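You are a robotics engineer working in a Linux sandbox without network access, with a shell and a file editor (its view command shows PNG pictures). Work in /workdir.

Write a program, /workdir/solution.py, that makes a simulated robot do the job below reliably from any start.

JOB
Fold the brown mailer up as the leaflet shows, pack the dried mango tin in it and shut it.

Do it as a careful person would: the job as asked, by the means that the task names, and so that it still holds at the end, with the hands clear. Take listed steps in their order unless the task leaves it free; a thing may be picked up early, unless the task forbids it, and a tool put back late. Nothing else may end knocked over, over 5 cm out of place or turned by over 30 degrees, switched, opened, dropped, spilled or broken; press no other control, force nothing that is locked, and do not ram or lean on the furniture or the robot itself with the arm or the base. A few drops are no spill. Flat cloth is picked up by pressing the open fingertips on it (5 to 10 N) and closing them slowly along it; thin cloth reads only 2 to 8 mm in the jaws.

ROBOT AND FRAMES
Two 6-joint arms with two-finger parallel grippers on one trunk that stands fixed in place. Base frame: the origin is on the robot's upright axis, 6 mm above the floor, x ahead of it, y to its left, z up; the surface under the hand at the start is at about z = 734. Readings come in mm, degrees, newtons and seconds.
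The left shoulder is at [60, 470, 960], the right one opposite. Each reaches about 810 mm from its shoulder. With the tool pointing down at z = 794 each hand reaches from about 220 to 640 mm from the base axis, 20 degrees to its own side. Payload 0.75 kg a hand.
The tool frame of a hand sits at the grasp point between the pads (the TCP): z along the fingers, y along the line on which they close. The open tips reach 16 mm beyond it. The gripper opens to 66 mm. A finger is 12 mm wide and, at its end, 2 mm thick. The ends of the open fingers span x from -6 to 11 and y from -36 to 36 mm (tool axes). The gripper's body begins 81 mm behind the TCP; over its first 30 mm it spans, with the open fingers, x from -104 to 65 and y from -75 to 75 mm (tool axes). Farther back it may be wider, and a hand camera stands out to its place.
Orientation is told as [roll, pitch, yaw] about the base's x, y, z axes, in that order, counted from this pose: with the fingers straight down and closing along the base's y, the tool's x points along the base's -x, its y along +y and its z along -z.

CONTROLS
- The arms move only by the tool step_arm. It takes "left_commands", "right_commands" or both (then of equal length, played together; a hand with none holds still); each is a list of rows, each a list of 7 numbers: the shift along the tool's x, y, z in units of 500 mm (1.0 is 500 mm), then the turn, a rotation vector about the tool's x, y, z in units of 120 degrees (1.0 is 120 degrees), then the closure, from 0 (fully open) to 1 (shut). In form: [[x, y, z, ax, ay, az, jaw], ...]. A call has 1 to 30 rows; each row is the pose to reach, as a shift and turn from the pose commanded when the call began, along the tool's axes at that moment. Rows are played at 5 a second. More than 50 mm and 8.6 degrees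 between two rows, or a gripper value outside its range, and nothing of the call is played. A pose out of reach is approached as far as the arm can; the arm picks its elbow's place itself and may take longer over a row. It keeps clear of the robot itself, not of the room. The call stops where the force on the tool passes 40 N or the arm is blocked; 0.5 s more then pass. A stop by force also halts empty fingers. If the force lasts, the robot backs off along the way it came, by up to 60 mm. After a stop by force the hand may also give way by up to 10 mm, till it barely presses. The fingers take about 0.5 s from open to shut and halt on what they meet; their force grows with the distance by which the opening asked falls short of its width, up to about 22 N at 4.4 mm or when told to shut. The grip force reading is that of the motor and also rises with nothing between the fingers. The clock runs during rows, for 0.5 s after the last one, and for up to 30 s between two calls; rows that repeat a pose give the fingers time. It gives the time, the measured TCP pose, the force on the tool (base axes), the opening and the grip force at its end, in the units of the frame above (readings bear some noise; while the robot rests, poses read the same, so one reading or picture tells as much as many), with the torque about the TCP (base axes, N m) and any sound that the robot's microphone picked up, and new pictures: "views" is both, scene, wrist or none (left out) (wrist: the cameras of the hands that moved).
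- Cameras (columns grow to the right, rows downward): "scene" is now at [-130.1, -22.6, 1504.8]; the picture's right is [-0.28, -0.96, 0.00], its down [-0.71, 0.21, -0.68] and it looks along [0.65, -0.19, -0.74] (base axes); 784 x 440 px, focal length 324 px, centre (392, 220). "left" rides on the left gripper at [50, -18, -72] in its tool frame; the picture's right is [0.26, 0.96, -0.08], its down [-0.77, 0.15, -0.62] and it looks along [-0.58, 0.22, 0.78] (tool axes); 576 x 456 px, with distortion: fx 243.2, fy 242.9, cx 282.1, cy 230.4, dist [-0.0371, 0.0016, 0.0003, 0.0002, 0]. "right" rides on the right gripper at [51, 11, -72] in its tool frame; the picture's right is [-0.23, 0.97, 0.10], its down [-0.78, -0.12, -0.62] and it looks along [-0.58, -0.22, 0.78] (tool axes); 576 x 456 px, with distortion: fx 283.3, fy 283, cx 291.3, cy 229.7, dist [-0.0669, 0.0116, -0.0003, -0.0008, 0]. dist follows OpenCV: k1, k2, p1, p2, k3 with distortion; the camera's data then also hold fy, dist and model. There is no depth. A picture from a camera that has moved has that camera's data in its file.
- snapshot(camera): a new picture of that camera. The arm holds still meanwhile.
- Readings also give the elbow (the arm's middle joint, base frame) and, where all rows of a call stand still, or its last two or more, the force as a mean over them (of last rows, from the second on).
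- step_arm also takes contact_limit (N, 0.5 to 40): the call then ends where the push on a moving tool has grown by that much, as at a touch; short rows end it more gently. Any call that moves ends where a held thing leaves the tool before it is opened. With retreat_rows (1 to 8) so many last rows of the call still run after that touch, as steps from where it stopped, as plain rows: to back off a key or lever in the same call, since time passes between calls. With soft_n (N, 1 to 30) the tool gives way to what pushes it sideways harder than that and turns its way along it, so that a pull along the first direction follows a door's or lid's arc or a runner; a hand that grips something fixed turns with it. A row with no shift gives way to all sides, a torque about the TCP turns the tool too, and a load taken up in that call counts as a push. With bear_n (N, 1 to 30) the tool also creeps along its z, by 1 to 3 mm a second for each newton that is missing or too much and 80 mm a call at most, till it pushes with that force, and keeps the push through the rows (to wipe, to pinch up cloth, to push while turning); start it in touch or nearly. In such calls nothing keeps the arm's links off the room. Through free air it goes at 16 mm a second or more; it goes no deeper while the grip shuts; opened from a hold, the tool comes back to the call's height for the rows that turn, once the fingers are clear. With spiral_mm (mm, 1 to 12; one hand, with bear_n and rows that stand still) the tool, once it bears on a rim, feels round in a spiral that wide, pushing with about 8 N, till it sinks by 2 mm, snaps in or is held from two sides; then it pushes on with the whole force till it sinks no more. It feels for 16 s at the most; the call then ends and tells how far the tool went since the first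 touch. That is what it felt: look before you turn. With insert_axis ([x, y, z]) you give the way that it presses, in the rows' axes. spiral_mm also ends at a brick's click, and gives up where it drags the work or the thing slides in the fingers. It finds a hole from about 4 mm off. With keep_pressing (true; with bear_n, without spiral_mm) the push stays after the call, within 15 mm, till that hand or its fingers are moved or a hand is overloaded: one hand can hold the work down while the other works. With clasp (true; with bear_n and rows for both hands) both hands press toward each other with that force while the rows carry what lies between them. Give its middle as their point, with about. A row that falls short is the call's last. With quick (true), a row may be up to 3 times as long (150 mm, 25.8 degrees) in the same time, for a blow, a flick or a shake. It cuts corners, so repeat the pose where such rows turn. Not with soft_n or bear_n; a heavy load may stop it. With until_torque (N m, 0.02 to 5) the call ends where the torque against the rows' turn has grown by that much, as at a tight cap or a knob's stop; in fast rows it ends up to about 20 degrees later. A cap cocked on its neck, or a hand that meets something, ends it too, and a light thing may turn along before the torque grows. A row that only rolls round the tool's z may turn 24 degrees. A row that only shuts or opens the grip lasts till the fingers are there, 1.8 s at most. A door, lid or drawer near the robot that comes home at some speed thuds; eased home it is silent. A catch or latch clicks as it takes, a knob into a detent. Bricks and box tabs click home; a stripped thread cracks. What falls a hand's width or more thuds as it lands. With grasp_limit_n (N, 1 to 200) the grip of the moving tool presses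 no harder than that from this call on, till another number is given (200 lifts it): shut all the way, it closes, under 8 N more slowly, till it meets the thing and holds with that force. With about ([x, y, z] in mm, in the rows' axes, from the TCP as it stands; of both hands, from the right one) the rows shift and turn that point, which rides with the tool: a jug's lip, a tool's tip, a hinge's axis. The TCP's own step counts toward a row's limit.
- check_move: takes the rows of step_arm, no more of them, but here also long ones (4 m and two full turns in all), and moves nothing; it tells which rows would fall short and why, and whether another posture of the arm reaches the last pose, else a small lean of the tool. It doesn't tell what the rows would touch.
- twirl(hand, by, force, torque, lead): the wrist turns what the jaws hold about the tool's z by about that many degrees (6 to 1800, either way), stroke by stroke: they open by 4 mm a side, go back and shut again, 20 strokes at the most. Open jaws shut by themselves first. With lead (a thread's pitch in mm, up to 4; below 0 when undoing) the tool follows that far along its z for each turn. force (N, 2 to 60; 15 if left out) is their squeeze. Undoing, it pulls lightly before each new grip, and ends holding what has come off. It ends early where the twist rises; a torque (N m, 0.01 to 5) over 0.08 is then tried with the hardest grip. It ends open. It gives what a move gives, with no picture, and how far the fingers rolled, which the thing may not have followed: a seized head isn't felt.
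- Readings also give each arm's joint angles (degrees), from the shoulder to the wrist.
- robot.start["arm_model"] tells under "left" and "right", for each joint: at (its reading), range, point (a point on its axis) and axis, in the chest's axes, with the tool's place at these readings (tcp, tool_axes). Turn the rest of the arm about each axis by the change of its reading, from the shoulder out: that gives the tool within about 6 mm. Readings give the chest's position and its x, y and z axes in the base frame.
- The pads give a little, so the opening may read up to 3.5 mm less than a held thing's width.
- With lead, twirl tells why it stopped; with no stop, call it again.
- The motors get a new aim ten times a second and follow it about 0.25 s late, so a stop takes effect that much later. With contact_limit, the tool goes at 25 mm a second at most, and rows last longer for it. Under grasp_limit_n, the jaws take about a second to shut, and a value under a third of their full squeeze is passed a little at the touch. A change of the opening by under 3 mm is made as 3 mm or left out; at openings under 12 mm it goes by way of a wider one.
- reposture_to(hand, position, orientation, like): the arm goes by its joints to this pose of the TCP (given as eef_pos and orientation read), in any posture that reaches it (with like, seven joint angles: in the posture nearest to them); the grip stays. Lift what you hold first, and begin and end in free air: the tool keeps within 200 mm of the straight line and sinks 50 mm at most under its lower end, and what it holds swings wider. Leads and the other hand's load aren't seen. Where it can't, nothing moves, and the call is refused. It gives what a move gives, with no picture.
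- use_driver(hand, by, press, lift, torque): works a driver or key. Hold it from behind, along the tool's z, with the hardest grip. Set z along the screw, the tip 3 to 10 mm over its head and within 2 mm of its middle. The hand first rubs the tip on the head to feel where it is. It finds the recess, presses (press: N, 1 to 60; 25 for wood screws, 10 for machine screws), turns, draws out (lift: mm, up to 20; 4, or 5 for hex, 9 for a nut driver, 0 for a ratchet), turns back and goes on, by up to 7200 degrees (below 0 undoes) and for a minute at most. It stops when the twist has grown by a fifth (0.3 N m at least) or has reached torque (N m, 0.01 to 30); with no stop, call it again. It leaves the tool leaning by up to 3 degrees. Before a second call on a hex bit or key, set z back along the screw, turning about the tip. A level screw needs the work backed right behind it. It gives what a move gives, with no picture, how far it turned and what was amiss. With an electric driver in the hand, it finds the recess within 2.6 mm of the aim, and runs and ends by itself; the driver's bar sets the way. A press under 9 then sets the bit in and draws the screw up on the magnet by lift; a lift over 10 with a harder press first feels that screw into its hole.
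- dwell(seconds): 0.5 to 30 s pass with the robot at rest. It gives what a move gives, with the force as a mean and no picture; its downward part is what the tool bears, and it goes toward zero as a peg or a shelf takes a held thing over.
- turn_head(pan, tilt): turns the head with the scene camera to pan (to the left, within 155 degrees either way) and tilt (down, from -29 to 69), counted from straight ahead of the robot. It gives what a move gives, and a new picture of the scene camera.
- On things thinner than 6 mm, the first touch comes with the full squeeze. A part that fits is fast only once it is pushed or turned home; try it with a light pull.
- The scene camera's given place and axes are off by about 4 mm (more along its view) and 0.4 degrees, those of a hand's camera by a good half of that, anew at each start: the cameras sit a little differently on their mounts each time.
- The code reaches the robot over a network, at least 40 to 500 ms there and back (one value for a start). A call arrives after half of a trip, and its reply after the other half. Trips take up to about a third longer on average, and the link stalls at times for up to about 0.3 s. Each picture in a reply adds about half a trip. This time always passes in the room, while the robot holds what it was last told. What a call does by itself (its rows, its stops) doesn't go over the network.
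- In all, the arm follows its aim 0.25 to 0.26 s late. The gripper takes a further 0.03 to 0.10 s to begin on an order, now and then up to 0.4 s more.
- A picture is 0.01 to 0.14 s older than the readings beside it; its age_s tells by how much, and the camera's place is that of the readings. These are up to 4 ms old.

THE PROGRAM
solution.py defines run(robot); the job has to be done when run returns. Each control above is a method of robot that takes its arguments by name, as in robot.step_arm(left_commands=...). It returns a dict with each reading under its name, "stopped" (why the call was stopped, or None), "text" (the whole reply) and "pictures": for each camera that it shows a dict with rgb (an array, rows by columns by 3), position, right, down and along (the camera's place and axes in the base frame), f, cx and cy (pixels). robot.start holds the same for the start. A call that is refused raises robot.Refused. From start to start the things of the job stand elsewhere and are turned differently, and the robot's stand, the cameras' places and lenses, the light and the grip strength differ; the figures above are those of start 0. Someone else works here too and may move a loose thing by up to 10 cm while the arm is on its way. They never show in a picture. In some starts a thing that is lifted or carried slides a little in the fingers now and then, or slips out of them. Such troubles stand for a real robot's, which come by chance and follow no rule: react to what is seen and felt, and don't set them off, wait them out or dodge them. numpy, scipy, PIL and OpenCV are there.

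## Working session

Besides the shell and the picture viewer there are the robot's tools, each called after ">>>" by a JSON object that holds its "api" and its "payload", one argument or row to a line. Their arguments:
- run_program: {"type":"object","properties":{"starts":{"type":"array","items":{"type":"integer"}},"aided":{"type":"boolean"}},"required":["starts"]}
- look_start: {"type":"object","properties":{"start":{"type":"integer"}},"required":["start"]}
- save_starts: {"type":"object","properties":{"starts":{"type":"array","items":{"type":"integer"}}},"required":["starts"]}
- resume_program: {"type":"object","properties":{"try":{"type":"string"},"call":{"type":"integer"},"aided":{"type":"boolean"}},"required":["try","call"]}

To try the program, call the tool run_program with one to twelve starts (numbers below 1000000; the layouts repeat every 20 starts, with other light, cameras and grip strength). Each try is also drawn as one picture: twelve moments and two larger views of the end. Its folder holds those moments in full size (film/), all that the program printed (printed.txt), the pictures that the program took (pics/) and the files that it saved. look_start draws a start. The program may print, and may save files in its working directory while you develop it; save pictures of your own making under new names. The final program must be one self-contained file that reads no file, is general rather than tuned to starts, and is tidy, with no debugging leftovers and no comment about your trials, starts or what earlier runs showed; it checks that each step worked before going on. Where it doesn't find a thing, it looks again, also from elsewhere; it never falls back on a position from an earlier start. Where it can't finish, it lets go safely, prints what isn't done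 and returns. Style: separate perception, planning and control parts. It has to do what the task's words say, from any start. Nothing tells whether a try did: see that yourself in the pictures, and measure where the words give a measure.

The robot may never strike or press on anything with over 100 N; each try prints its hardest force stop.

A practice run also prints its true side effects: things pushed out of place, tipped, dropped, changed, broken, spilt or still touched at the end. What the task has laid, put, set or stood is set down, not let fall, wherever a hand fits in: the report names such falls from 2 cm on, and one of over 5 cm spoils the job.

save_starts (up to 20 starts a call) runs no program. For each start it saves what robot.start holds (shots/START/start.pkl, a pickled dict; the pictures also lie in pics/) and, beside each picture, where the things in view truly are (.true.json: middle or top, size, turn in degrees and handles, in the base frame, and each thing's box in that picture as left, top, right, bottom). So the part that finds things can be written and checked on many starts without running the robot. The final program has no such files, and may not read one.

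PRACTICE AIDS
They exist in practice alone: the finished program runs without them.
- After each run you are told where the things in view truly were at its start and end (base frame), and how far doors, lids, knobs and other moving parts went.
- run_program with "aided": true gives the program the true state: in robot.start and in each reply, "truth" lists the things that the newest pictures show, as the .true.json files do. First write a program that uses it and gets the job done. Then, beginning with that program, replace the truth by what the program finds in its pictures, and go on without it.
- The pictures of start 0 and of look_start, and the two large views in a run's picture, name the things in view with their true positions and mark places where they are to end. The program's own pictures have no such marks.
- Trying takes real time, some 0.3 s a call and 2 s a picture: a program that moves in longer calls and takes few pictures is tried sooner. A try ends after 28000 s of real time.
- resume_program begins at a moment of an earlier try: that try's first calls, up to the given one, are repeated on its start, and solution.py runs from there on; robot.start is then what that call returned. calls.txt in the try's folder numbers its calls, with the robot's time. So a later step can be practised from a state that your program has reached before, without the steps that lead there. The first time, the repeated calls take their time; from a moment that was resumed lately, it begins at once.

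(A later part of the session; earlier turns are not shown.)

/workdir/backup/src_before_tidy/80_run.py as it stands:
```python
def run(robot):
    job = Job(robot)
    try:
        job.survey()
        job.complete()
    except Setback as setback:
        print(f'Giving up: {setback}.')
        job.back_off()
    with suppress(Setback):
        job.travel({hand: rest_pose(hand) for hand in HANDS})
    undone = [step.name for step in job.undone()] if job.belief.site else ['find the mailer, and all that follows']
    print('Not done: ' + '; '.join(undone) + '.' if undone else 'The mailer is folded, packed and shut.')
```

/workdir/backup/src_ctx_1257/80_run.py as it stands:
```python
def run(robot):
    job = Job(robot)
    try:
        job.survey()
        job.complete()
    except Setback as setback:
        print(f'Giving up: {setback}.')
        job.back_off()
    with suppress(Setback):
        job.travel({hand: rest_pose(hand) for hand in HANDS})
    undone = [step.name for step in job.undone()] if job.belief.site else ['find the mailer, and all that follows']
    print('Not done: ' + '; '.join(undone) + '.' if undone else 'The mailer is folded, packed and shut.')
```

```bash
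cd /workdir && cat src/45_find.py src/47_eyes.py; cat dev/lib.py
```

```text
# ======================================================================================
# Perception: finding things from scratch
# ======================================================================================
NOMINAL_TABLE_HEIGHT = 740  # only where the fit begins; pictures and touch give the real height
CELL = 5
MAP_X, MAP_Y = np.arange(50, 1100, CELL), np.arange(-750, 800, CELL)
TIN, LABEL = np.array([120, 56, 34.]), np.array([102, 45, 34.])
TIN_RIM = np.vstack([grid(np.linspace(-.38, .38, 5), [-.5], [1]) @ about(Z, angle) for angle in (0, 90, 180, 270)])
TIN_RIM_ALONG = np.cross(Z, np.round(TIN_RIM * 1.1))
TIN_BOX = np.array([[[-.5, -.5, 0], [.5, .5, 1]]]) * TIN
LEAFLET = np.array([[(0, -210, -50), (195, 210, 130)], [(45, -210, 130), (150, 210, 270)]], float)
FINGER_EDGES = np.array([[(-13.6, 2.3, -25), (-4.85, 0, 0)], [(-4.85, 0, 0), (4.85, 0, 0)],
                         [(4.85, 2.5, 0), (9.9, 13.3, -25)]])


def grown(mask, radius):
    return cv2.dilate(np.uint8(mask), cv2.getStructuringElement(cv2.MORPH_ELLIPSE, (2 * radius + 1,) * 2)) > 0


def map_points(height):
    return grid(MAP_X, MAP_Y, [height]).reshape(len(MAP_X), len(MAP_Y), 3)


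def read_map(table_map, points):
    cells = (points[..., 1::-1] - [MAP_Y[0], MAP_X[0]]) / CELL
    return sample(table_map, np.atleast_2d(cells)).reshape(points.shape[:-1])


def from_above(view, height):
    """The picture's log colours on the map of the table, and which cells it shows."""
    points = map_points(height)
    return sample(view.logs, view.project(points)), view.sees(points.reshape(-1, 3)).reshape(points.shape[:2])


def finger_scores(view, reply, shifts, blur):
    """0 to 1 for each shift of a hand's camera and each finger: how clearly the picture shows its outline."""
    hand, shares = view.name, np.linspace(.15, .85, 8)[:, None]
    edges = FINGER_EDGES + Y * reply[hand + '_width'] / 2
    edges = np.vstack([edges, edges * [1, -1, 1]])
    local = (edges[:, :1] + (edges[:, 1:] - edges[:, :1]) * shares).reshape(-1, 3)
    R = tool_axes(reply[hand + '_orientation'])
    points = reply[hand + '_eef_pos'] + (local + TIP) @ R.T
    view.correct(np.zeros(6))
    along = view.project(points + .01 * np.repeat(edges[:, 1] - edges[:, 0], 8, 0) @ R.T) - view.project(points)
    normals = unit(along)[:, ::-1] * [1, -1] * np.sign(local[:, 1:2])
    slope = view.slope('lightness', view.project(points - (shifts @ R.T)[:, None]), blur)
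    scores = np.maximum(steepness(3 * slope, normals), .7 * steepness(-3 * slope, normals))
    return scores.reshape(len(shifts), 2, -1).mean(2)


def find_fingers(hand, belief, replies):
    """Learn where the camera sits on its hand from the outline of the open fingers against several backgrounds."""
    views, shift = [View(hand, reply, belief) for reply in replies], np.zeros(3)
    for step, count, blur in ((1.2, 8, 2.), (.5, 4, 1.), (.15, 4, 1.)):
        trials = shift + grid(*[np.arange(-count, count + 1) * step] * 3)
        scores = np.mean([finger_scores(view, reply, trials, blur) for view, reply in zip(views, replies)], 0)
        scores = np.sqrt(scores.prod(1)) - dot(trials, trials) / 3000
        shift = trials[scores.argmax()]
    if scores.max() > .3:
        H, mount = np.zeros((3, len(belief.x))), belief.part[hand, 'mount']
        H[:, mount] = tool_axes(replies[0][hand + '_orientation']).T @ views[0].matrix[:3, mount]
        belief.absorb(H, np.eye(3) / .5 ** 2, (shift - H @ belief.x) / .5 ** 2)


def redder_than_table(view, height, margin):
    """A map that is 1 where the picture is clearly redder than the table, -1 on the table, 0 if unknown."""
    logs, seen = from_above(view, height)
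    seen &= logs[..., 1] < max(view.logs[..., 1].max() - .05, np.median(logs[seen, 1]) + .1)
    redness = logs[..., 0] - logs[..., 1]
    ahead = seen & (norm(map_points(0) - [420, 0, 0], axis=-1) < 350)
    return np.clip((redness - np.percentile(redness[ahead], 25)) / margin - 1, -1, 1) * seen


def match_shape(scores, yaws, template):
    """The x, y and yaw at which a template, a function of points in its own frame, best fits a map."""
    window, best = grid(*[np.arange(-60, 61) * CELL] * 2, [0]).reshape(121, 121, 3), (-np.inf,)
    for yaw in yaws:
        fits = cv2.matchTemplate(np.float32(np.pad(scores, 60)), np.float32(template(window @ about(Z, yaw))),
                                 cv2.TM_CCORR)
        row, column = np.unravel_index(fits.argmax(), fits.shape)
        best = max(best, (fits.max(), MAP_X[row], MAP_Y[column], yaw))
    return np.array(best[1:], float)


def find_blank(view, height):
    """x, y and yaw of the flat mailer."""
    def template(points):
        shape = panel_at(points) != NO_PANEL
        inner, outer = shape & grown(~shape, 5), ~shape & grown(shape, 5)
        return shape / shape.sum() + inner / inner.sum() - 2 * outer / outer.sum()

    return match_shape(redder_than_table(view, height, .08), range(-180, 180, 3), template)


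def find_leaflet(view, height, table, blank, yaw):
    """The middle of the leaflet's lower edge, and the direction in which it leans back."""
    def template(points):
        back, aside = points[..., 0], abs(points[..., 1])
        sheet = (back > 0) & (aside < LEAFLET[0, 1, 1])
        return sheet * (.3 + (back < 50)) - (~sheet & (abs(back) < 50) & (aside < 270))

    scores = np.where(blank, -1, redder_than_table(view, height, .05)) * table
    return match_shape(scores, yaw + np.arange(-24, 25, 2), template)


def on_table(place, height, points):
    """Where points of a thing lie that stands at place: x, y, yaw."""
    return points @ np.swapaxes(about(Z, place[..., 2]), -1, -2) + (place * [1, 1, 0] + Z * height)[..., None, :]


def tin_corners(place, height):
    return on_table(place, height, grid([-.5, .5], [-.5, .5], [0, 1]) * TIN)


def tin_shift(first, second):
    """The change from one place of the tin to another; it looks the same after half a turn."""
    return np.r_[second[:2] - first[:2], wrap(second[2] - first[2], 180)]


def tin_scores(view, places, height, shown, blur):
    """How clearly the orange ends at the outline and the label of a tin at each place, and how much of it shows."""
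    feet, along = on_table(places, height, TIN_RIM * TIN * [1, 1, 0]), on_table(places * Z, 0, TIN_RIM_ALONG)
    averted = dot(view.eye - feet, np.cross(along, Z)) < 0
    outline = view.orange_edge(feet + Z * TIN[2] * averted[..., None], along, blur)
    label = view.orange_edge(on_table(places, height, TIN_RIM * LABEL), -along, blur)
    seen = read_map(shown, feet)
    return np.sqrt(dot(outline, seen) * dot(label, seen)) / (seen.sum(1) + 2), seen.mean(1)


def orange_spots(view, height, allowed):
    """The places over allowed cells of the map where the picture is most orange."""
    rgb, cells = view.rgb / view.white, map_points(height + TIN[2] / 2)
    orange = 1.5 * rgb[..., 0] - .5 * rgb[..., 1] - 1.7 * rgb[..., 2]
    pixels, spots = view.project(cells), []
    strength = (sample(cv2.GaussianBlur(orange, (0, 0), 1), pixels) * view.inside(pixels) * allowed).ravel()
    cells, least = cells.reshape(-1, 3), max(.05, .3 * strength.max())
    while len(spots) < 3 and strength.max() > least:
        spots.append(cells[strength.argmax()] * [1, 1, 0])
        strength[norm((cells - spots[-1])[:, :2], axis=1) < 130] = 0
    return spots


def unhidden(view, mailer):
    """A map that is 1 where neither the robot nor the mailer would hide the top of the tin."""
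    points = map_points(mailer.origin[2] + TIN[2])
    flat = points.reshape(-1, 3)
    seen = view.sees(flat)
    seen[seen] = mailer.cast(view.eye, unit(flat[seen] - view.eye))[0] > norm(flat[seen] - view.eye, axis=1)
    return np.float32(seen.reshape(points.shape[:2]))


def find_tin(views, mailer, allowed):
    """x, y and yaw of the tin, or None."""
    height, maps = mailer.origin[2], [unhidden(view, mailer) for view in views]
    spots = [orange_spots(view, height, allowed & (shown > 0)) for view, shown in zip(views, maps)]

    def best_near(place, step, count):
        trials = place + grid(*[np.arange(-count, count + 1) * step] * 3) * [1, 1, 1.3]
        evidence, weight = 0, .3
        for view, shown in zip(views, maps):
            pixel = norm(place * [1, 1, 0] + Z * height - view.eye) / view.data['f']
            score, share = tin_scores(view, trials, height, shown, max(1., round(.6 * step / pixel)))
            share *= 3 / max(pixel, 1)
            evidence, weight = evidence + share * (score - .1), weight + share
        evidence *= read_map(np.float32(allowed), trials)
        best = evidence.argmax()
        return evidence[best] / weight[best], tuple(trials[best])

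    found = [best_near(np.array(best_near(spot, 9, 7)[1]), 2.5, 4) for spot in sum(spots, [])]
    score, place = best_near(np.array(max(found)[1]), .7, 4) if found else (0, None)
    return np.array(place) if score > .17 else None


def tin_frames(poses):
    """The middle and axes of a tin whose lower end rests on the mailer's floor; a pose is u, v, yaw and pitch."""
    u, v, yaw, pitch = np.transpose(poses)
    height = CARD + (TIN[0] * abs(sin(pitch)) + TIN[2] * cos(pitch)) / 2
    return np.stack([u, v, height], -1), about(Z, yaw) @ about(Y, pitch)


def label_scores(views, mailer, poses, step):
    """How well the tin's white label fits at each pose: the orange ends on all its sides."""
    middles, axes = tin_frames(poses)
    points = mailer.world(middles[:, None] + apply(axes[:, None], (TIN_RIM - Z / 2) * LABEL))
    along, total = apply(axes[:, None], -TIN_RIM_ALONG) @ mailer.axes.T, 0
    for view in views:
        pixel = norm(mailer.origin - view.eye) / view.data['f']
        sides = view.orange_edge(points, along, max(1., round(.4 * step / pixel)))
        total += np.sqrt(sides.reshape(len(poses), 2, 2, -1).mean(3).prod(1)).mean(1)
    return total / len(views)


def find_tin_at_tray(views, mailer):
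    """The pose of the tin if it lies in the tray or leans on a side wall, else None."""
    poses = grid(np.arange(-160, 161, 8), np.arange(-32, 33, 8), np.arange(-24, 25, 12), np.arange(-70, 71, 10))
    poses = poses[(abs(poses[:, 0]) < 30) == (abs(poses[:, 3]) < 15)]
    poses = poses[np.argsort(-label_scores(views, mailer, poses, 8))[:30]]
    for step in (4, 2, 1):
        poses = (poses[:, None] + grid(*[[-step, 0, step]] * 4)).reshape(-1, 4)
        poses = poses[np.argsort(-label_scores(views, mailer, poses, step))[:30]]
    return poses[0] if label_scores(views, mailer, poses[:1], 1) > .33 else None


def table_top(votes):
    """The turned rectangle of the map that holds the most votes, its far long side left open, and its yaw."""
    cells, best = map_points(0)[::2, ::2].reshape(-1, 3), (-np.inf,)
    for yaw in np.arange(-90, 90, 1.5):
        bins = np.int32((cells @ about(Z, yaw))[:, :2] / 10 + 150.5)
        table = np.bincount(bins @ [300, 1], votes[::2, ::2].ravel(), 300 * 300).reshape(300, 300)
        sums = np.cumsum(np.cumsum(table, 0), 1)
        sums = sums[50:] - sums[:-50]
        totals = sums - np.minimum.accumulate(sums, 1)
        front, left = np.unravel_index(totals.argmax(), totals.shape)
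        best = max(best, (totals.max(), yaw, front + 1, sums[front, :left + 1].argmin() + 1, left + 1))
    _, yaw, front, right, left = best
    bins = map_points(0) @ about(Z, yaw) / 10 + 150.5
    return (bins[..., 0] >= front) & (bins[..., 1] >= right) & (bins[..., 1] < left), yaw


class Site:
    """Where the table top is, and where the leaflet stands on it."""

    def __init__(self, views, mailer):
        height = mailer.origin[2]
        blank = panel_at(mailer.local(map_points(height))) != NO_PANEL
        votes = sum(self.table_votes(view, height, blank) * (1 if view.name == 'scene' else .3) for view in views)
        near = norm(map_points(0) - [250, 0, 0], axis=-1) < 650
        table, yaw = table_top((np.where(blank, 0, votes) - .02) * near)
        self.leaflet = find_leaflet(next(view for view in views if view.name == 'scene'), height, table, blank, yaw)
        inner, outer = (cv2.distanceTransform(np.uint8(part), cv2.DIST_L2, 5) for part in (table, ~table))
        self.depth = np.clip(inner - outer, -200, 200) * CELL
        self.free = table & near & (self.from_leaflet(map_points(0), 0) > 20) & (MAP_X[:, None] < 700)

    @staticmethod
    def table_votes(view, height, blank):
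        """1 where the map has the tint of the table round the blank, -1 where not, 0 in glare or hidden."""
        logs, seen = from_above(view, height)
        logs = cv2.GaussianBlur(logs, (0, 0), 1)
        tint, ring = logs[..., ::2] - logs[..., 1:2], seen & grown(blank, 16) & ~grown(blank, 3)
        if ring.sum() < 200:
            return 0
        ring &= tint[..., 0] < np.percentile(tint[ring, 0], 60)
        unlike = norm((tint - np.median(tint[ring], 0)) / [.09, .12], axis=-1)
        light = logs[..., 1] - np.median(logs[ring, 1])
        votes = np.clip(3 - 3 * np.maximum(unlike, -light / .6), -1, 1)
        return np.where(light > .05, np.maximum(votes, 0), votes) * seen

    def inland(self, points):
        """How far points lie inside the table's edge."""
        return read_map(self.depth, points)

    def from_leaflet(self, points, height):
        return box_distance((points - np.r_[self.leaflet[:2], height]) @ about(Z, self.leaflet[2]), LEAFLET)


class Eyes:
    """Keeps the belief up to date from the pictures of all three cameras."""

    def __init__(self, belief):
        self.belief = belief

    def views(self, reply):
        for hand in HANDS:
            self.belief.arrive(hand, read_joints(reply, hand))
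        return [View(name, reply, self.belief) for name in ('scene',) + HANDS]

    def survey(self, reply):
        """Find the flat blank, the table, the leaflet and the tin with nothing known before."""
        belief, views = self.belief, self.views(reply)
        x, y, yaw = find_blank(views[0], NOMINAL_TABLE_HEIGHT)
        creases = np.zeros(N_MAILER - 4)
        belief.reset(belief.part['mailer'], np.r_[x, y, NOMINAL_TABLE_HEIGHT, yaw, creases],
                     np.r_[12, 10, 14, 3, creases + .3])
        for chosen in (views[:1], views):
            fit = Fit(belief, chosen, {})
            fit.refine()
            if fit.quality < .45:
                raise Setback('the flat mailer is not to be seen')
            fit.commit(belief)
        belief.site = Site(views, belief.mailer)
        belief.tin = find_tin(views, belief.mailer, belief.site.free)

    def finds_tin_at_tray(self, views):
        mailer = self.belief.mailer
        self.belief.tin_at_tray = find_tin_at_tray(views, mailer) if mailer['outer', 1] > 80 else None
        return self.belief.tin_at_tray is not None

    def locate_tin(self, reply):
        """Find the tin at the tray, or else on the table."""
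        belief = self.belief
        belief.tin = None
        views = self.views(reply)
        if not self.finds_tin_at_tray(views):
            belief.tin = find_tin(views, belief.mailer, belief.site.free)
            if belief.tin is None:
                raise Setback('the tin is not to be seen')

    def explain(self, views, outcome, share, reach):
        """Fit the mailer on the guess that this share of the outcome came about and it slid no farther than reach."""
        belief = self.belief.twin()
        belief.loosen(reach / 2, reach / 6)
        angles = {name: share * angle + (1 - share) * belief.x[crease(name)] for name, angle in outcome.items()}
        fit = Fit(belief, views, angles)
        if reach:
            step = np.sqrt(reach * .3)
            fit.slide(np.arange(-reach, reach + 1, step), np.arange(-reach, reach + 1, 1.5 * step) / 3, step * .6)
        fit.refine((.6, .35, .2, .1, 0, 0) if reach else (1, .6, .35, .2, .1, 0, 0))
        changes = [fit.scan(name, max(angle, belief.x[crease(name)]) + 30)
                   for name, angle in outcome.items() if name[0] != 'top' and fit.quality > .35]
        return fit, not any(changes)

    def track(self, reply, outcome, reaches=(0, 30, 120)):
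        """Find the mailer again and measure the creases that were to be bent to the angles in outcome."""
        views, fits = self.views(reply), []
        for reach in reaches:
            for share in (1, 0, .5) if outcome else (1,):
                fit, steady = self.explain(views, outcome, share, reach)
                fits.append((fit.score(fit.arrange()) + 8 * (share == 1), fit))
                if steady and fit.quality > .78:
                    break
            fit = max(fits, key=lambda entry: entry[0])[1]
            if fit.quality > .65:
                break
        if fit.quality < .5:
            raise Setback('the mailer is not where it should be')
        fit.commit(self.belief)
        return fit
# loads the sources for offline work
import glob,pickle,json,sys,os,time
for _f in sorted(glob.glob('/workdir/src/*.py')): exec(compile(open(_f).read(),_f,'exec'))
np.set_printoptions(suppress=True,precision=2,linewidth=200)
exec(open('/workdir/dev/truth.py').read())
def overlay(view,mailer,scale=1):
    im=np.clip(view.rgb[...,::-1]*230/view.white,0,255).astype('u1').copy(); e=Edges(view,mailer)
    im=cv2.resize(im,None,fx=scale,fy=scale,interpolation=cv2.INTER_CUBIC)
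    for p,r in zip(e.pixels,e.rim): cv2.circle(im,tuple(np.round((p+.5)*scale-.5).astype(int)),1,(255,0,0) if r else (0,0,255),-1)
    return im if view.name=='scene' else im[::-1,::-1].copy()
def tile(ims,cols,out='/tmp/m.png',scale=1,names=None):
    ims=[cv2.resize(i,None,fx=scale,fy=scale,interpolation=cv2.INTER_AREA) for i in ims]
    H=max(i.shape[0] for i in ims);W=max(i.shape[1] for i in ims); M=np.zeros((-(-len(ims)//cols)*H,cols*W,3),'u1')
    for k,i in enumerate(ims):
        if names: cv2.putText(i,str(names[k]),(3,14),0,.5,(0,0,255),1)
        M[k//cols*H:k//cols*H+i.shape[0],k%cols*W:k%cols*W+i.shape[1]]=i
    cv2.imwrite(out,M)
def shot(i):
    s=pickle.load(open(f'/workdir/shots/{i}/start.pkl','rb')); t=json.load(open(f'/workdir/shots/{i}/pics/000_scene.true.json'))
    s['truth']=t if isinstance(t,list) else t['things']; return s
def loadpic(f):
    p=json.load(open(f[:-4]+'.json')); p={k:(np.array(v) if isinstance(v,list) else v) for k,v in p.items()}
    p['rgb']=cv2.imread(f)[...,::-1].copy(); return p
@lru_cache(4)
def runlog(run): return pickle.load(open('/workdir/runs/'+run+'/log.pkl','rb'))
def reply(run,n):
    d='/workdir/runs/'+run; L=runlog(run); r=dict(L[n]); r['pictures']={c:loadpic(sorted(glob.glob(f'{d}/pics/*_{c}.png'),key=lambda f:int(os.path.basename(f).split('_')[0]))[-sum(c in L[k]['pics'] for k in L if k>=n)]) for c in r['pics']}; return r
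def job_at(run,n):
    """the job as it was after call n had been dealt with"""
    g={}; src=open('/workdir/dev/harness.py').read(); i=src.index('def restore'); k=src.index('def run')
    from copy import deepcopy; globals()['deepcopy']=deepcopy; exec(src[i:k],globals())
    r=reply(run,n)
    class R: start=r
    j=Job(R); restore(j,pickle.load(open('/workdir/runs/'+run+'/log.pkl','rb')),n); return j
exec(open('/workdir/dev/truth.py').read())
def clearance(hand,pose,mailer,skip=()):
    """nearest card to fingers and to body; pose in the mailer's frame"""
    own=mailer.unplaced(); k=np.r_[FACE_PANEL,EDGE_PANEL]; pts=own.locate(k,np.vstack([FACE_POINT,EDGE_POINT]))
    keep=~np.isin(k,[PANEL[n] for n in skip])&(pts[:,2]>6); k=k[keep]; q=(pts[keep]-pose.p)@pose.R; B=hand_boxes(hand,round(pose.gap)); out=''
    for name,b in (('fing',B[:8]),('body',B[8:])):
        d=box_distance(q,b); i=d.argmin(); out+=f' {name} {d[i]:.0f} {short(list(PANEL)[k[i]])}'
    return out
def topdown(j,r,states=(),step=2.):
    v=View('scene',r,j.belief); h=j.belief.x[2]; xs,ys=np.arange(900,100,-step),np.arange(600,-600,-step)
    P=grid(xs,ys,[h]).reshape(len(xs),len(ys),3); im=np.clip(sample(np.float32(v.rgb),v.project(P))[...,::-1]*230/v.white,0,255).astype('u1').copy()
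    S=j.belief.site; im[abs(S.inland(P))<1.5]=(0,0,255); im[abs(S.from_leaflet(P,h)-1)<1.2]=(255,0,255)
    for k,st in enumerate(states):
        for p in st.locate(EDGE_PANEL,EDGE_POINT): cv2.circle(im,(int((600-p[1])/step),int((900-p[0])/step)),1,[(255,0,0),(0,140,0),(0,200,255)][k%3],-1)
    return im
```

```bash
cd /workdir && cat src/70_job.py src/80_run.py
```

```text
# ======================================================================================
# The job
# ======================================================================================
ATTEMPTS = 12
VIEWPOINTS = [(0, 52, 0), (-25, 48, 90), (25, 48, -30), (0, 60, 160)]  # pan, tilt, how far the hands reach ahead
LID_CLEAR = 17.

Step = namedtuple('Step', 'name action outcome trials', defaults=({}, None))
Step.__doc__ = 'A piece of work, the angles that it should leave creases at, and the poses that it needs room for.'


def lid_height(mailer):
    return Hinge(mailer, 'tuck', 0).centre[2]


def locked_side(side):
    """The creases that are held square once this side's tabs sit in their slots."""
    names = [(name, side) for name in ('front ear', 'back ear', 'outer', 'top', 'inner')]
    return dict.fromkeys(['front', 'back'] + names, 90)


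def called(part, side):
    return f'the {"left" if side < 0 else "right"} {part}'


class Job:
    """The steps of the job, and the loop that picks the next one from what is seen."""

    def __init__(self, robot):
        self.robot, self.belief = robot, Belief()
        self.arms, self.eyes, self.plan = Arms(robot, self.belief), Eyes(self.belief), Planner(self.belief)
        self.locked, self.parked, self.crosswise = set(), False, None

    @property
    def mailer(self):
        return self.belief.mailer

    # ---------------------------------------------------------------- getting about

    def travel(self, goals, mailer=None):
        """Swing the hands to these poses, round the mailer, the tin and each other."""
        routes, things = {}, [self.plan.tin_points(), (mailer or self.mailer).surface()]
        for hand, goal in goals.items():
            other = OTHER[hand]
            obstacles = np.vstack([body(other, goals.get(other, self.arms.aim(other)))] + things)
            poses = self.plan.route(hand, self.arms.aim(hand), goal, obstacles)
            routes[hand] = [(self.arms.joints(hand, pose), pose.gap) for pose in poses]
        self.arms.swing(routes)

    def make_way(self, hand, poses):
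        """Send the other hand to rest if this one would come near it in these poses."""
        other = OTHER[hand]
        if min(SIDE[hand] * (pose.p - self.arms.aim(other).p)[1] for pose in poses) < 165:
            self.travel({other: rest_pose(other)})

    def follow(self, paths, **options):
        """Move along paths that are given in the mailer's frame."""
        mailer = self.mailer
        self.arms.move({hand: [in_world(pose, mailer) for pose in path] for hand, path in paths.items()}, **options)

    def work(self, hand, path, holder, **options):
        """One hand follows a path while the other holds the mailer."""
        self.follow({hand: path, OTHER[hand]: braced(holder, path)}, **options)

    def approach(self, poses):
        """Travel to poses near the mailer, and see that it still lies where it did."""
        before = self.mailer
        self.travel({hand: in_world(pose, before) for hand, pose in poses.items()})
        self.look()
        if norm((self.mailer.state - before.state)[:4] * [1, 1, 0, 3]) > 20:
            raise Setback('the mailer has been moved')

    def touch_down(self, poses):
        self.approach({hand: shifted(pose, HOVER * Z) for hand, pose in poses.items()})
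        self.arms.land({hand: in_world(pose, self.mailer) for hand, pose in poses.items()})
        self.follow({hand: [pose._replace(push=pose.push / 2), pose] for hand, pose in poses.items()})

    def lift_off(self, hands, height=HOVER):
        self.arms.move({hand: [shifted(self.arms.aim(hand), rise * Z) for rise in (2, height)] for hand in hands})

    def back_off(self):
        """Let go, and draw the fingers out the way they point."""
        for hand in HANDS:
            pose = self.arms.actual(hand)
            if pose.p[2] < self.belief.x[2] + 135:
                free = pose._replace(gap=OPEN if pose.gap > 1 else 0)
                clear = shifted(free, 15 * Z - 50 * pose.R[:, 2])
                with suppress(Setback):
                    self.arms.move({hand: [free, clear]}, stride=12, grasp_limit_n=200)

    def rest(self):
        self.travel({hand: rest_pose(hand) for hand in HANDS})

    # ---------------------------------------------------------------- looking

    def look(self, outcome=None):
        return self.eyes.track(self.arms.pictures(), outcome or {})

    def search(self, find):
        """With the hands drawn back, look from one viewpoint after another till find succeeds on the pictures."""
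        for k, (pan, tilt, ahead) in enumerate(VIEWPOINTS, 1):
            self.travel({hand: shifted(rest_pose(hand), ahead * X) for hand in HANDS})
            self.robot.turn_head(pan=pan, tilt=tilt)
            try:
                return find(self.arms.pictures())
            except Setback:
                if k == len(VIEWPOINTS):
                    raise
            finally:
                if pan:
                    self.robot.turn_head(pan=0, tilt=VIEWPOINTS[0][1])

    def survey(self):
        self.rest()
        replies = [self.robot.start, self.arms.pictures()]
        for hand in HANDS:
            find_fingers(hand, self.belief, replies)
        self.search(self.eyes.survey)
        self.crosswise = self.plan.crosswise_station()

    def find_tin(self):
        if not self.eyes.finds_tin_at_tray(self.eyes.views(self.arms.pictures())):
            self.search(self.eyes.locate_tin)

    def inspect(self, before, outcome):
        """Bring both hands' cameras to bear on the mailer, and measure what a step has done to it."""
        hoped = self.mailer.bent(outcome)
        focus = hoped.world(BLANK_MIDDLE * (hoped['back'] < 40)) * [1, .7, 1]
        for _ in range(3):
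            try:
                self.travel({hand: watch_pose(hand, focus) for hand in HANDS}, hoped)
                break
            except Setback:
                self.back_off()
        self.belief.loosen(4, 2, 3)
        for side in self.locked:
            self.belief.expect(locked_side(side), .3)
        try:
            self.look(outcome)
        except Setback:
            self.belief.expect({name: before[name] for name in outcome}, 6)
            self.belief.loosen(10, 5, 8)
            self.search(partial(self.eyes.track, outcome=outcome, reaches=(30, 120, 270)))

    # ---------------------------------------------------------------- the flat blank

    def drag_blank(self):
        """Press the fingertips on the blank and slide it one stroke toward where it is to be worked on."""
        spots, states = self.plan.drag(self.crosswise)
        own = self.mailer.unplaced()
        self.touch_down({hand: Pose(spot, self.mailer.axes.T @ drag_pose(hand, own, spot).R, 0, -12 * Z)
                         for hand, spot in spots.items()})
        self.arms.move(drag_paths(spots, [self.mailer.placed(*state.place) for state in states]), stride=15)
        self.belief.reset([0, 1, 3], states[-1].place, [8, 8, 4])
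        self.lift_off(spots)

    def prise_lid(self):
        """With the other hand holding the blank down, prise the flat lid up so that it stays off the table."""
        hand = hand_at(self.mailer, Y)
        for attempt, (lean, force) in enumerate(((18, 8), (22, 8), (14, 9), (20, 10))):
            slide, lift, leave = prise_paths(hand, lean, force)
            if attempt:
                self.touch_down({hand: slide[0]})
                holder = in_mailer(self.arms.aim(OTHER[hand]), self.mailer)
            else:
                holder = self.plan.holder(OTHER[hand], [(0, 10)], [self.mailer], slide + lift[-1:])
                self.touch_down({hand: slide[0], OTHER[hand]: holder})
            for path, stride in ((slide[1:], 3), (lift, 10), (leave, 25)):
                self.work(hand, path, holder, stride=stride)
            self.belief.loosen(5, 2)
            self.look(LID_UP)
            if lid_height(self.mailer) > LID_CLEAR:
                break
        self.lift_off(HANDS)

    def bend_lid(self):
        """Bend the lid up by its tuck, which is creased or juts out beyond the table."""
        hand = hand_at(self.mailer, Y)
        path = bending_path(hand, self.mailer, *((186, -9) if self.mailer['tuck'] < 30 else (148, 3)))
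        holder = self.plan.holder(OTHER[hand], [(0, 10)], [self.mailer], path)
        self.travel({hand: in_world(shifted(path[0], 25 * Z), self.mailer)})
        self.touch_down({OTHER[hand]: holder})
        self.work(hand, path, holder, stride=6)
        self.lift_off([OTHER[hand]])

    def crease_tuck(self):
        """Reach under the tuck, press the lid flat with the other hand, and bend the tuck over."""
        flat = self.mailer.bent({'back': 0, 'lid': 0})
        hinge = Hinge(flat, 'tuck', 0)
        hand = hand_at(self.mailer, Y)
        fold = fold_path(hand, hinge, 33, 25, 125, gap=40)
        holder = self.plan.holder(OTHER[hand], [LID_MIDDLE[:2]], [flat.bent({'tuck': 125})], fold[::2])
        self.approach({hand: spatula(hand, Y, hinge.at(65, 15)), OTHER[hand]: shifted(holder, 50 * Z)})
        self.follow({hand: [spatula(hand, Y, hinge.at(radius, 0) + 7 * Z) for radius in (60, 32)]}, stride=12)
        self.follow({OTHER[hand]: [shifted(holder, 0), holder]}, stride=10)
        self.work(hand, fold, holder, stride=4)
        self.work(hand, [spatula(hand, Y, hinge.at(33, 80, 2)), spatula(hand, Y, hinge.at(70, 25))], holder)
        self.lift_off([OTHER[hand]], 50)

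    def raise_walls(self):
        """Get a hand behind the front wall and one behind the back wall, and bend both inward against each other."""
        hinges = [Hinge(FLAT, name, 24) for name in ('front', 'back')]
        walls = [(hand_at(self.mailer, hinge.out), hinge) for hinge in hinges]
        if self.mailer['back'] < 40:
            self.lift_front_wall(*walls[0])
            self.lift_back_wall(*walls[1])
        else:
            self.approach({hand: spatula(hand, hinge.out, hinge.at(110, 15), AJAR) for hand, hinge in walls})
            self.follow({hand: fold_path(hand, hinge, WALL_RADIUS, 60, EARS_TOUCH) for hand, hinge in walls},
                        stride=3.5)
        for _ in range(3):
            with suppress(Setback):
                self.follow({hand: overfold_path(hand, hinge) for hand, hinge in walls}, stride=2, pause=8)
                break
        self.follow({hand: release_path(hand, hinge) for hand, hinge in walls})

    def lift_front_wall(self, hand, hinge):
        """The other hand presses the raised lid, which rocks the front off the table, and then holds the floor."""
        other, path = OTHER[hand], front_wall_path(hand, hinge)
        states = [self.mailer.bent({'front': angle}) for angle in (90, 140)]
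        holder = self.plan.holder(other, [(24, 18)], states, path[::2])
        self.travel({hand: in_world(shifted(path[0], 12 * Z), self.mailer)})
        seesaw = self.plan.holder(other, [(24, 128)], [self.mailer], path[:1])
        self.touch_down({other: seesaw})
        self.follow({hand: path[:2]}, stride=6)
        self.follow({other: [shifted(seesaw, 30 * Z), shifted(holder, HOVER * Z), shifted(holder, 0), holder]},
                    stride=12)
        self.work(hand, path[2:], holder, stride=3.5)
        self.look({'front': EARS_TOUCH})
        if self.mailer['front'] < 60:
            raise Setback('the front wall does not follow the finger')
        self.belief.expect({'front': EARS_TOUCH}, 3)
        self.lift_off([other])

    def lift_back_wall(self, hand, hinge):
        """Work under the lid to the back wall and bend it up, while the other hand keeps the front wall down."""
        path = chain_path(hand, self.mailer)
        self.travel({hand: in_world(shifted(path[0], HOVER * Z), self.mailer)})
        self.follow({hand: path}, stride=10)
        self.belief.expect({'front': 141, 'back': 98, 'lid': 10}, 4.5)
        self.belief.expect({('front ear', side): -12 for side in (-1, 1)}, 4.5)
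        self.belief.loosen(8, 3)
        self.look()
        self.follow({hand: fold_path(hand, hinge, WALL_RADIUS, 100, EARS_TOUCH)}, stride=3.5)

    # ---------------------------------------------------------------- the tray

    def pinch_front(self, hand, lean):
        self.approach({hand: shifted(wall_pinch(hand, self.mailer, lean), 45 * Z)._replace(gap=40)})
        pinch = wall_pinch(hand, self.mailer, lean)
        self.follow({hand: [pinch._replace(gap=40), pinch]}, stride=10, pause=2)
        if not .5 < self.arms.actual(hand).gap < 6:
            raise Setback('the front wall is not in the fingers')
        return pinch

    def place_tray(self, goal):
        """Slide and turn the mailer by its front wall."""
        def grips(hand, lean):
            pinch, start = wall_pinch(hand, self.mailer, lean), self.mailer
            return [in_world(pinch, start.placed(*(start.origin + (goal.origin - start.origin) * share)[:2],
                                                 start.yaw + wrap(goal.yaw - start.yaw) * share))
                    for share in np.linspace(0, 1, 7)]

        hand, lean = min(product(HANDS, (10, 0, 20, -10)), key=lambda way: self.plan.effort(way[0], grips(*way)))
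        self.make_way(hand, grips(hand, lean))
        self.pinch_front(hand, lean)
        path = grips(hand, lean)
        self.arms.move({hand: path + [path[-1]._replace(gap=40)]}, stride=10, twist=4)
        self.lift_off([hand], 45)
        self.belief.reset([0, 1, 3], goal.place, [8, 8, 4])

    def turn_tray(self):
        facing = self.mailer.placed(0, 0, -90)
        self.place_tray(self.plan.station(facing, partial(ear_trials, EARS[0]), self.plan.tin_points())[1])

    def fold_ear(self, ear):
        hand = hand_at(self.mailer, ear[1] * X)
        path = ear_path(hand, self.mailer, ear)
        holder = self.plan.holder(OTHER[hand], [(-25 * ear[1], -10)], [self.mailer], path[-3:])
        self.travel({hand: in_world(path[0], self.mailer)})
        self.touch_down({OTHER[hand]: holder})
        *sweep, leave = ear_path(hand, self.mailer, ear)
        self.work(hand, sweep, holder, stride=5)
        self.work(hand, [leave], holder, stride=10)
        self.lift_off([OTHER[hand]], 60)

    def loosen_side(self, side):
        """Tilt the tray by its front wall, so that a finger gets under a side that lies flat on the table."""
        hand = hand_at(self.mailer, side * X)
        other, path = OTHER[hand], loosen_path(hand, side)
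        self.travel({hand: in_world(shifted(path[0], 10 * Z), self.mailer)})
        pinch = self.pinch_front(other, 10)
        holder = pinch._replace(push=-HOLD * Z)
        self.follow({other: [tilted(pinch, side)], hand: path[:1]}, stride=8)
        self.follow({hand: path[1:2]}, stride=10)
        self.follow({other: [pinch, holder], hand: path[1:3]}, stride=8)
        self.work(hand, path[3:], holder, stride=6)
        self.follow({other: [pinch, pinch._replace(gap=40)]})
        self.lift_off([other], 45)

    def roll_side(self, side):
        """Roll a side over its ears, while the other hand holds the back wall upright by the opposite ear."""
< truncated lines 305-309 >
...or pose in clamp_path(other, self.mailer, -side)]
        self.arms.move({other: clamp[:3]}, stride=8, pause=2)
        self.arms.move({other: clamp[3:] + [firm]}, stride=5)
        self.belief.loosen(5, 4)
        self.look({'back': 91})
        tip, roll, rock, stroke, leave = rolling_paths(hand, side)
        self.arms.clicks = 0
        self.work(hand, standing_path(hand, self.mailer, side), in_mailer(firm, self.mailer), stride=7)
        self.work(hand, tip, in_mailer(firm, self.mailer), stride=4, twist=3)
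        self.arms.move({other: [easy]})
        tipped = {('outer', side): 87, ('top', side): 76, ('inner', side): self.mailer['inner', side] + 8}
        self.belief.expect({('front ear', side): 89, ('back ear', side): 89}, 1.5)
        self.belief.expect(tipped, 4.5)
        self.belief.loosen(10, 7)
        self.look()
        for path in (roll, rock, rock):
            self.work(hand, path, in_mailer(easy, self.mailer), stride=4, twist=3, pause=2)
            if closed := 7 < self.arms.actual(hand).gap < 11:
                break
        if closed:
            self.follow({hand: stroke}, stride=1.5, grasp_limit_n=10)
            self.follow({hand: stroke[-1:]}, pause=3, grasp_limit_n=6)
        self.arms.move({other: [free, away, shifted(away, 40 * SIDE[other] * Y)]}, stride=12)
        if not closed:
            raise Setback('the side wall does not close round its ears')
        self.follow({hand: leave}, stride=10, grasp_limit_n=200)

    def seat_side(self, side):
        """Press a rolled side home; it counts as locked once its tabs have been heard to click."""
        hand = hand_at(self.mailer, side * X)
        path = seat_path(hand, side)
        self.approach({hand: path[0]})
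        self.follow({hand: path}, stride=6, pause=6)
        self.lift_off([hand])
        if not self.arms.clicks:
            raise Setback('the tabs do not click into their slots')
        self.locked.add(side)

    # ---------------------------------------------------------------- the lid

    def fold_wing(self, side):
        """Bend a wing of the lid in, while the other hand holds the floor down and props the lid."""
        hand = hand_at(self.mailer, side * X)
        landing, holder = prop_path(OTHER[hand], -side)
        self.travel({hand: in_world(shifted(wing_path(hand, self.mailer, side)[0][0], 15 * side * X), self.mailer)})
        self.touch_down({OTHER[hand]: landing})
        self.follow({OTHER[hand]: [holder]}, twist=3)
        self.belief.expect({'lid': min(self.mailer['lid'], -20)}, 4.5)
        self.look()
        sweep, leave = wing_path(hand, self.mailer, side)
        self.work(hand, sweep, holder, stride=5)
        self.work(hand, leave, holder, stride=12)
        self.follow({OTHER[hand]: [landing]}, twist=4)
        self.lift_off([OTHER[hand]], 65)

    def shut_lid(self):
        """Bring the lid down with its tuck bent in, see that the tuck is on its way inside, and press the lid home."""
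        def effort(hand):
            return self.plan.effort(hand, [in_world(pose, self.mailer) for pose in shutting_path(hand, self.mailer)])

        hand = min(HANDS, key=effort)
        self.approach({hand: shutting_path(hand, self.mailer)[0]})
        path = shutting_path(hand, self.mailer)
        self.follow({hand: path[:-2]}, stride=4, twist=3)
        self.belief.loosen(4, 2)
        self.look({'lid': max(self.mailer['lid'], 45), 'tuck': 122})
        if self.mailer['lid'] < 30 or self.mailer['tuck'] < 100:
            raise Setback('the lid does not follow the fingers')
        self.follow({hand: path[-3:] + pressing_path(hand)}, stride=4, twist=3, pause=8)
        self.lift_off([hand], 40)

    # ---------------------------------------------------------------- the tin

    def holds_tin(self, hand):
        return self.arms.aim(hand).gap < 50 < self.arms.actual(hand).gap < 60

    def pick_tin(self, hand, flip, lean, goal):
        """Find the tin again from just above it, and take hold of it where it stands on the table."""
        place = self.belief.tin
        self.make_way(hand, [tin_grip(hand, spot, self.belief.x[2], lean) for spot in (place, goal)])
        self.travel({hand: shifted(tin_grip(hand, place + flip * Z, self.belief.x[2], lean), 60 * Z)})
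        for height in (54, 49, 44):
            self.eyes.locate_tin(self.arms.pictures())
            if self.belief.tin is None or norm(miss := tin_shift(place, self.belief.tin)) > 30:
                raise Setback('the tin has been moved')
            self.belief.tin = place = place + miss
            grip = tin_grip(hand, place + flip * Z, self.belief.x[2], lean)
            self.arms.move({hand: [shifted(grip, height * Z)]})
            if norm(miss) < 4:
                break
        self.grasp_tin(hand, grip)
        if place[0] < TIN_CLEAR_OF_DECK - 8:
            self.draw_tin_out(hand, shifted(self.arms.aim(hand), (TIN_CLEAR_OF_DECK - place[0]) * X))

    def grasp_tin(self, hand, grip):
        """Centre the open jaws just over the tin, which they clear by little; come down and shut them."""
        self.belief.tin, aim, across = None, grip, grip.R[:, 1]
        for height in (38, 36, 34, 32):
            self.arms.move({hand: [shifted(aim, -height * grip.R[:, 2])]}, stride=6)
            lag = (self.arms.actual(hand).p - grip.p) @ across
            aim = shifted(aim, -.8 * lag * across)
            if abs(lag) < 1.2:
                break
        self.arms.move({hand: [aim]}, stride=6)
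        if self.arms.actual(hand).p[2] > grip.p[2] + 8:
            raise Setback('a finger came down on the tin')
        self.arms.move({hand: [aim._replace(gap=0)]}, pause=2)
        if not self.holds_tin(hand):
            raise Setback('the tin is not in the fingers')

    def draw_tin_out(self, hand, pose):
        """Slide the tin from under the robot's deck before it is lifted; wag it if it sticks."""
        for force, wag in [(3, 0), (7, 8)] + [(9, -12), (9, 16)] * 5:
            self.arms.move({hand: [Pose(pose.p + wag * Y, about(Z, wag) @ pose.R, 0, force * (X - Z / 2))]}, stride=6)
            if self.arms.actual(hand).p[0] > pose.p[0] - 8:
                return
        raise Setback('the tin is stuck under the deck')

    def carry(self, hand, path, **options):
        self.follow({hand: path}, laden=True, **options)
        if not self.holds_tin(hand):
            raise Setback('the tin has slipped from the fingers')

    def set_tin_down(self, hand, pose):
        self.arms.move({hand: [pose._replace(push=-6 * Z)]}, stride=6)
        self.arms.move({hand: [pose._replace(gap=OPEN)]}, pause=2)
        self.arms.move({hand: [shifted(self.arms.aim(hand), 50 * Z)]}, stride=12)

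    def park_tin(self):
        """Stand the tin elsewhere if it would be in the way of the folding."""
        place = self.plan.parking([(self.crosswise, crosswise_trials)] + self.plan.lengthwise_stations())
        self.parked = place is None
        if self.parked:
            return
        _, hand, flip, lean = self.plan.tin_hold([self.belief.tin, place])
        self.pick_tin(hand, flip, lean, place)
        down = tin_grip(hand, place + flip * Z, self.belief.x[2], lean)._replace(gap=0)
        self.carry(hand, self.plan.detour(hand, shifted(self.arms.aim(hand), 16 * Z), shifted(down, 16 * Z)), stride=20)
        self.set_tin_down(hand, down)
        self.belief.tin, self.parked = place, True

    def pack_tin(self):
        tin, box = self.belief.tin, self.mailer.place
        (_, hand, flip, lean), way = min((self.plan.tin_hold([tin, box + way * Z]), way) for way in (0, 180))
        self.pick_tin(hand, flip, lean, box)
        held = shifted(self.arms.aim(hand), 16 * Z)
        path = packing_path(tray_grip(hand, self.mailer, way + flip, lean), np.sign(self.mailer.local(held.p)[0]))
        self.put_tin_in(hand, self.plan.detour(hand, held, in_world(path[0], self.mailer)) + path[1:2], path)

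    def put_tin_in(self, hand, way, path):
        """Carry the tin this way to above the tray and down the path; if that fails, set it down beside the tray."""
        try:
            self.carry(hand, way + path[2:3], stride=20)
            self.belief.tin_aloft = in_world(carried(path[2], path[-1]), self.mailer)
            self.look()
            self.carry(hand, path[2:], stride=8)
            if self.arms.actual(hand).p[2] > self.mailer.world(path[-1].p)[2] + 15:
                raise Setback('the tin does not go down into the tray')
        except Setback:
            if 50 < self.arms.actual(hand).gap < 60:
                inside = abs(self.mailer.local(self.arms.actual(hand).p)[0]) < 30
                self.carry(hand, path[2 * inside:0:-1] + path[1::-1], stride=12)
                self.set_tin_down(hand, shifted(self.arms.aim(hand), -16 * Z))
            raise
        finally:
            self.belief.tin_aloft = None
        self.follow({hand: [path[-1]._replace(gap=63, push=0 * Z)]}, pause=2)
        self.follow({hand: [pose._replace(gap=63) for pose in path[-2:0:-1]]}, stride=12)

    def straighten_tin(self):
        """Take the tin from where it has come to lie in or on the tray, and put it in properly."""
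        pose, self.belief.tin_at_tray = self.belief.tin_at_tray, None
        hand, grip = self.plan.packing_grip(pose)
        take = stray_grip(grip, pose)
        above = Pose(take.p - 50 * take.R[:, 2], about(X, 9) @ take.R, OPEN)
        self.make_way(hand, [in_world(take, self.mailer)])
        self.approach({hand: above})
        self.grasp_tin(hand, in_world(take, self.mailer))
        self.put_tin_in(hand, [Pose(take.p + 60 * Z, above.R, 0)], packing_path(grip, -SIDE[hand]))

    def nudge_tin(self):
        """Slide the tin off the wall while the other hand holds the tray."""
        pose, self.belief.tin_at_tray = self.belief.tin_at_tray, None
        side = 1 if pose[0] > 0 else -1
        hand = hand_at(self.mailer, side * X)
        clamp, path = clamp_path(OTHER[hand], self.mailer, -side)[:3], nudging_path(hand, pose)
        self.approach({hand: shifted(path[0], 45 * Z), OTHER[hand]: clamp[0]})
        self.follow({OTHER[hand]: clamp}, stride=8)
        self.follow({hand: [shifted(path[0], 0)] + path}, stride=5, pause=3)
        self.follow({hand: [shifted(path[1], 45 * Z)], OTHER[hand]: clamp[::-1]}, stride=10)

    # ---------------------------------------------------------------- the order of the steps

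    def blank_lies_straight(self):
        present, best = (self.plan.cramp(state, crosswise_trials(state), NO_POINTS)
                         for state in (self.mailer, self.crosswise))
        miss = remoteness(self.mailer, self.crosswise)
        return miss < 1 or miss < 25 and present < best + (120 if lid_height(self.mailer) > 10 else 15)

    def wall_steps(self):
        mailer = self.mailer
        if mailer['front'] < 40 and not self.blank_lies_straight():
            yield Step('lay the blank straight', self.drag_blank)
        if mailer['tuck'] < 30 and mailer['back'] < 30:
            if lid_height(mailer) < LID_CLEAR:
                action = self.bend_lid if self.plan.overhang(mailer) > 0 else self.prise_lid
                yield Step('get the lid off the table', action, LID_UP)
            yield Step('crease the tuck', self.crease_tuck, {'tuck': 65})
        elif lid_height(mailer) < 11:
            yield Step('bend the lid up', self.bend_lid, LID_UP)
        yield Step('raise the front and back walls', self.raise_walls, WALLS_UP)

    def side_steps(self, side):
        name, panels = called('side', side), [('outer', side), ('top', side), ('inner', side)]
        loose, rolled = dict(zip(panels, (12, 6, 6))), dict.fromkeys(['back'] + panels, 90)
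        trials = partial(side_trials, side)
        if self.mailer['outer', side] < 5:
            yield Step(f'get {name} off the table', partial(self.loosen_side, side), loose, trials)
        if self.mailer['outer', side] < 80:
            yield Step(f'roll {name} over', partial(self.roll_side, side), rolled, trials)
        yield Step(f'press {name} home', partial(self.seat_side, side))

    def undone(self):
        """The steps that are still to do, in their order."""
        mailer, packed = self.mailer, self.belief.tin_at_tray
        faces_robot = abs(wrap(mailer.yaw + 90)) < 45
        if self.belief.tin is None and packed is None:
            yield Step('find the tin', self.find_tin)
        if not self.parked:
            yield Step('put the tin aside', self.park_tin)
        if min(mailer['front'], mailer['back']) < (40 if faces_robot else 62):
            yield from self.wall_steps()
        if not faces_robot:
            yield Step('turn the tray to face the robot', self.turn_tray)
        for ear in EARS:
            if mailer[ear] < 68:
                yield Step(f'fold {called(*ear)} in', partial(self.fold_ear, ear), {ear: 88}, partial(ear_trials, ear))
        for side in sorted({-1, 1} - self.locked):
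            yield from self.side_steps(side)
        for side in (-1, 1):
            if mailer['wing', side] < 76:
                yield Step(f'fold {called("wing", side)}', partial(self.fold_wing, side), {('wing', side): 88},
                           partial(wing_trials, side))
        if packed is None:
            yield Step('pack the tin', self.pack_tin, trials=packing_trials)
        elif not lies_packed(packed):
            action = self.nudge_tin if lies_against_wall(packed) else self.straighten_tin
            yield Step('lay the tin straight in the tray', action)
        if mailer['lid'] < 85:
            yield Step('shut the lid', self.shut_lid, {'lid': 91, 'tuck': 89}, lid_trials)

    def attempt(self, step):
        """Make room for a step if it needs it, try it, and look at the result."""
        if step.trials and (goal := self.plan.roomier_station(step.trials)):
            self.attempt(Step(f'make room to {step.name}', partial(self.place_tray, goal)))
        before = self.mailer
        try:
            step.action()
        except Setback as setback:
            print(f'Trying to {step.name}: {setback}.')
            self.back_off()
        self.inspect(before, step.outcome)

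    def complete(self):
        """Take the first step that is undone, again and again, till none is left or one will not succeed."""
        tries = Counter()
        while (step := next(self.undone(), None)) and tries[step.name] < ATTEMPTS:
            tries[step.name] += 1
            self.attempt(step)


def run(robot):
    job = Job(robot)
    try:
        job.survey()
        job.complete()
    except (Setback, robot.Refused, ValueError) as trouble:
        print(f'Giving up: {trouble}.')
        job.back_off()
    with suppress(Setback):
        job.rest()
    undone = [step.name for step in job.undone()] if job.crosswise else ['find the mailer, and all that follows']
    print('Not done: ' + '; '.join(undone) + '.' if undone else 'The mailer is folded, packed and shut.')
```

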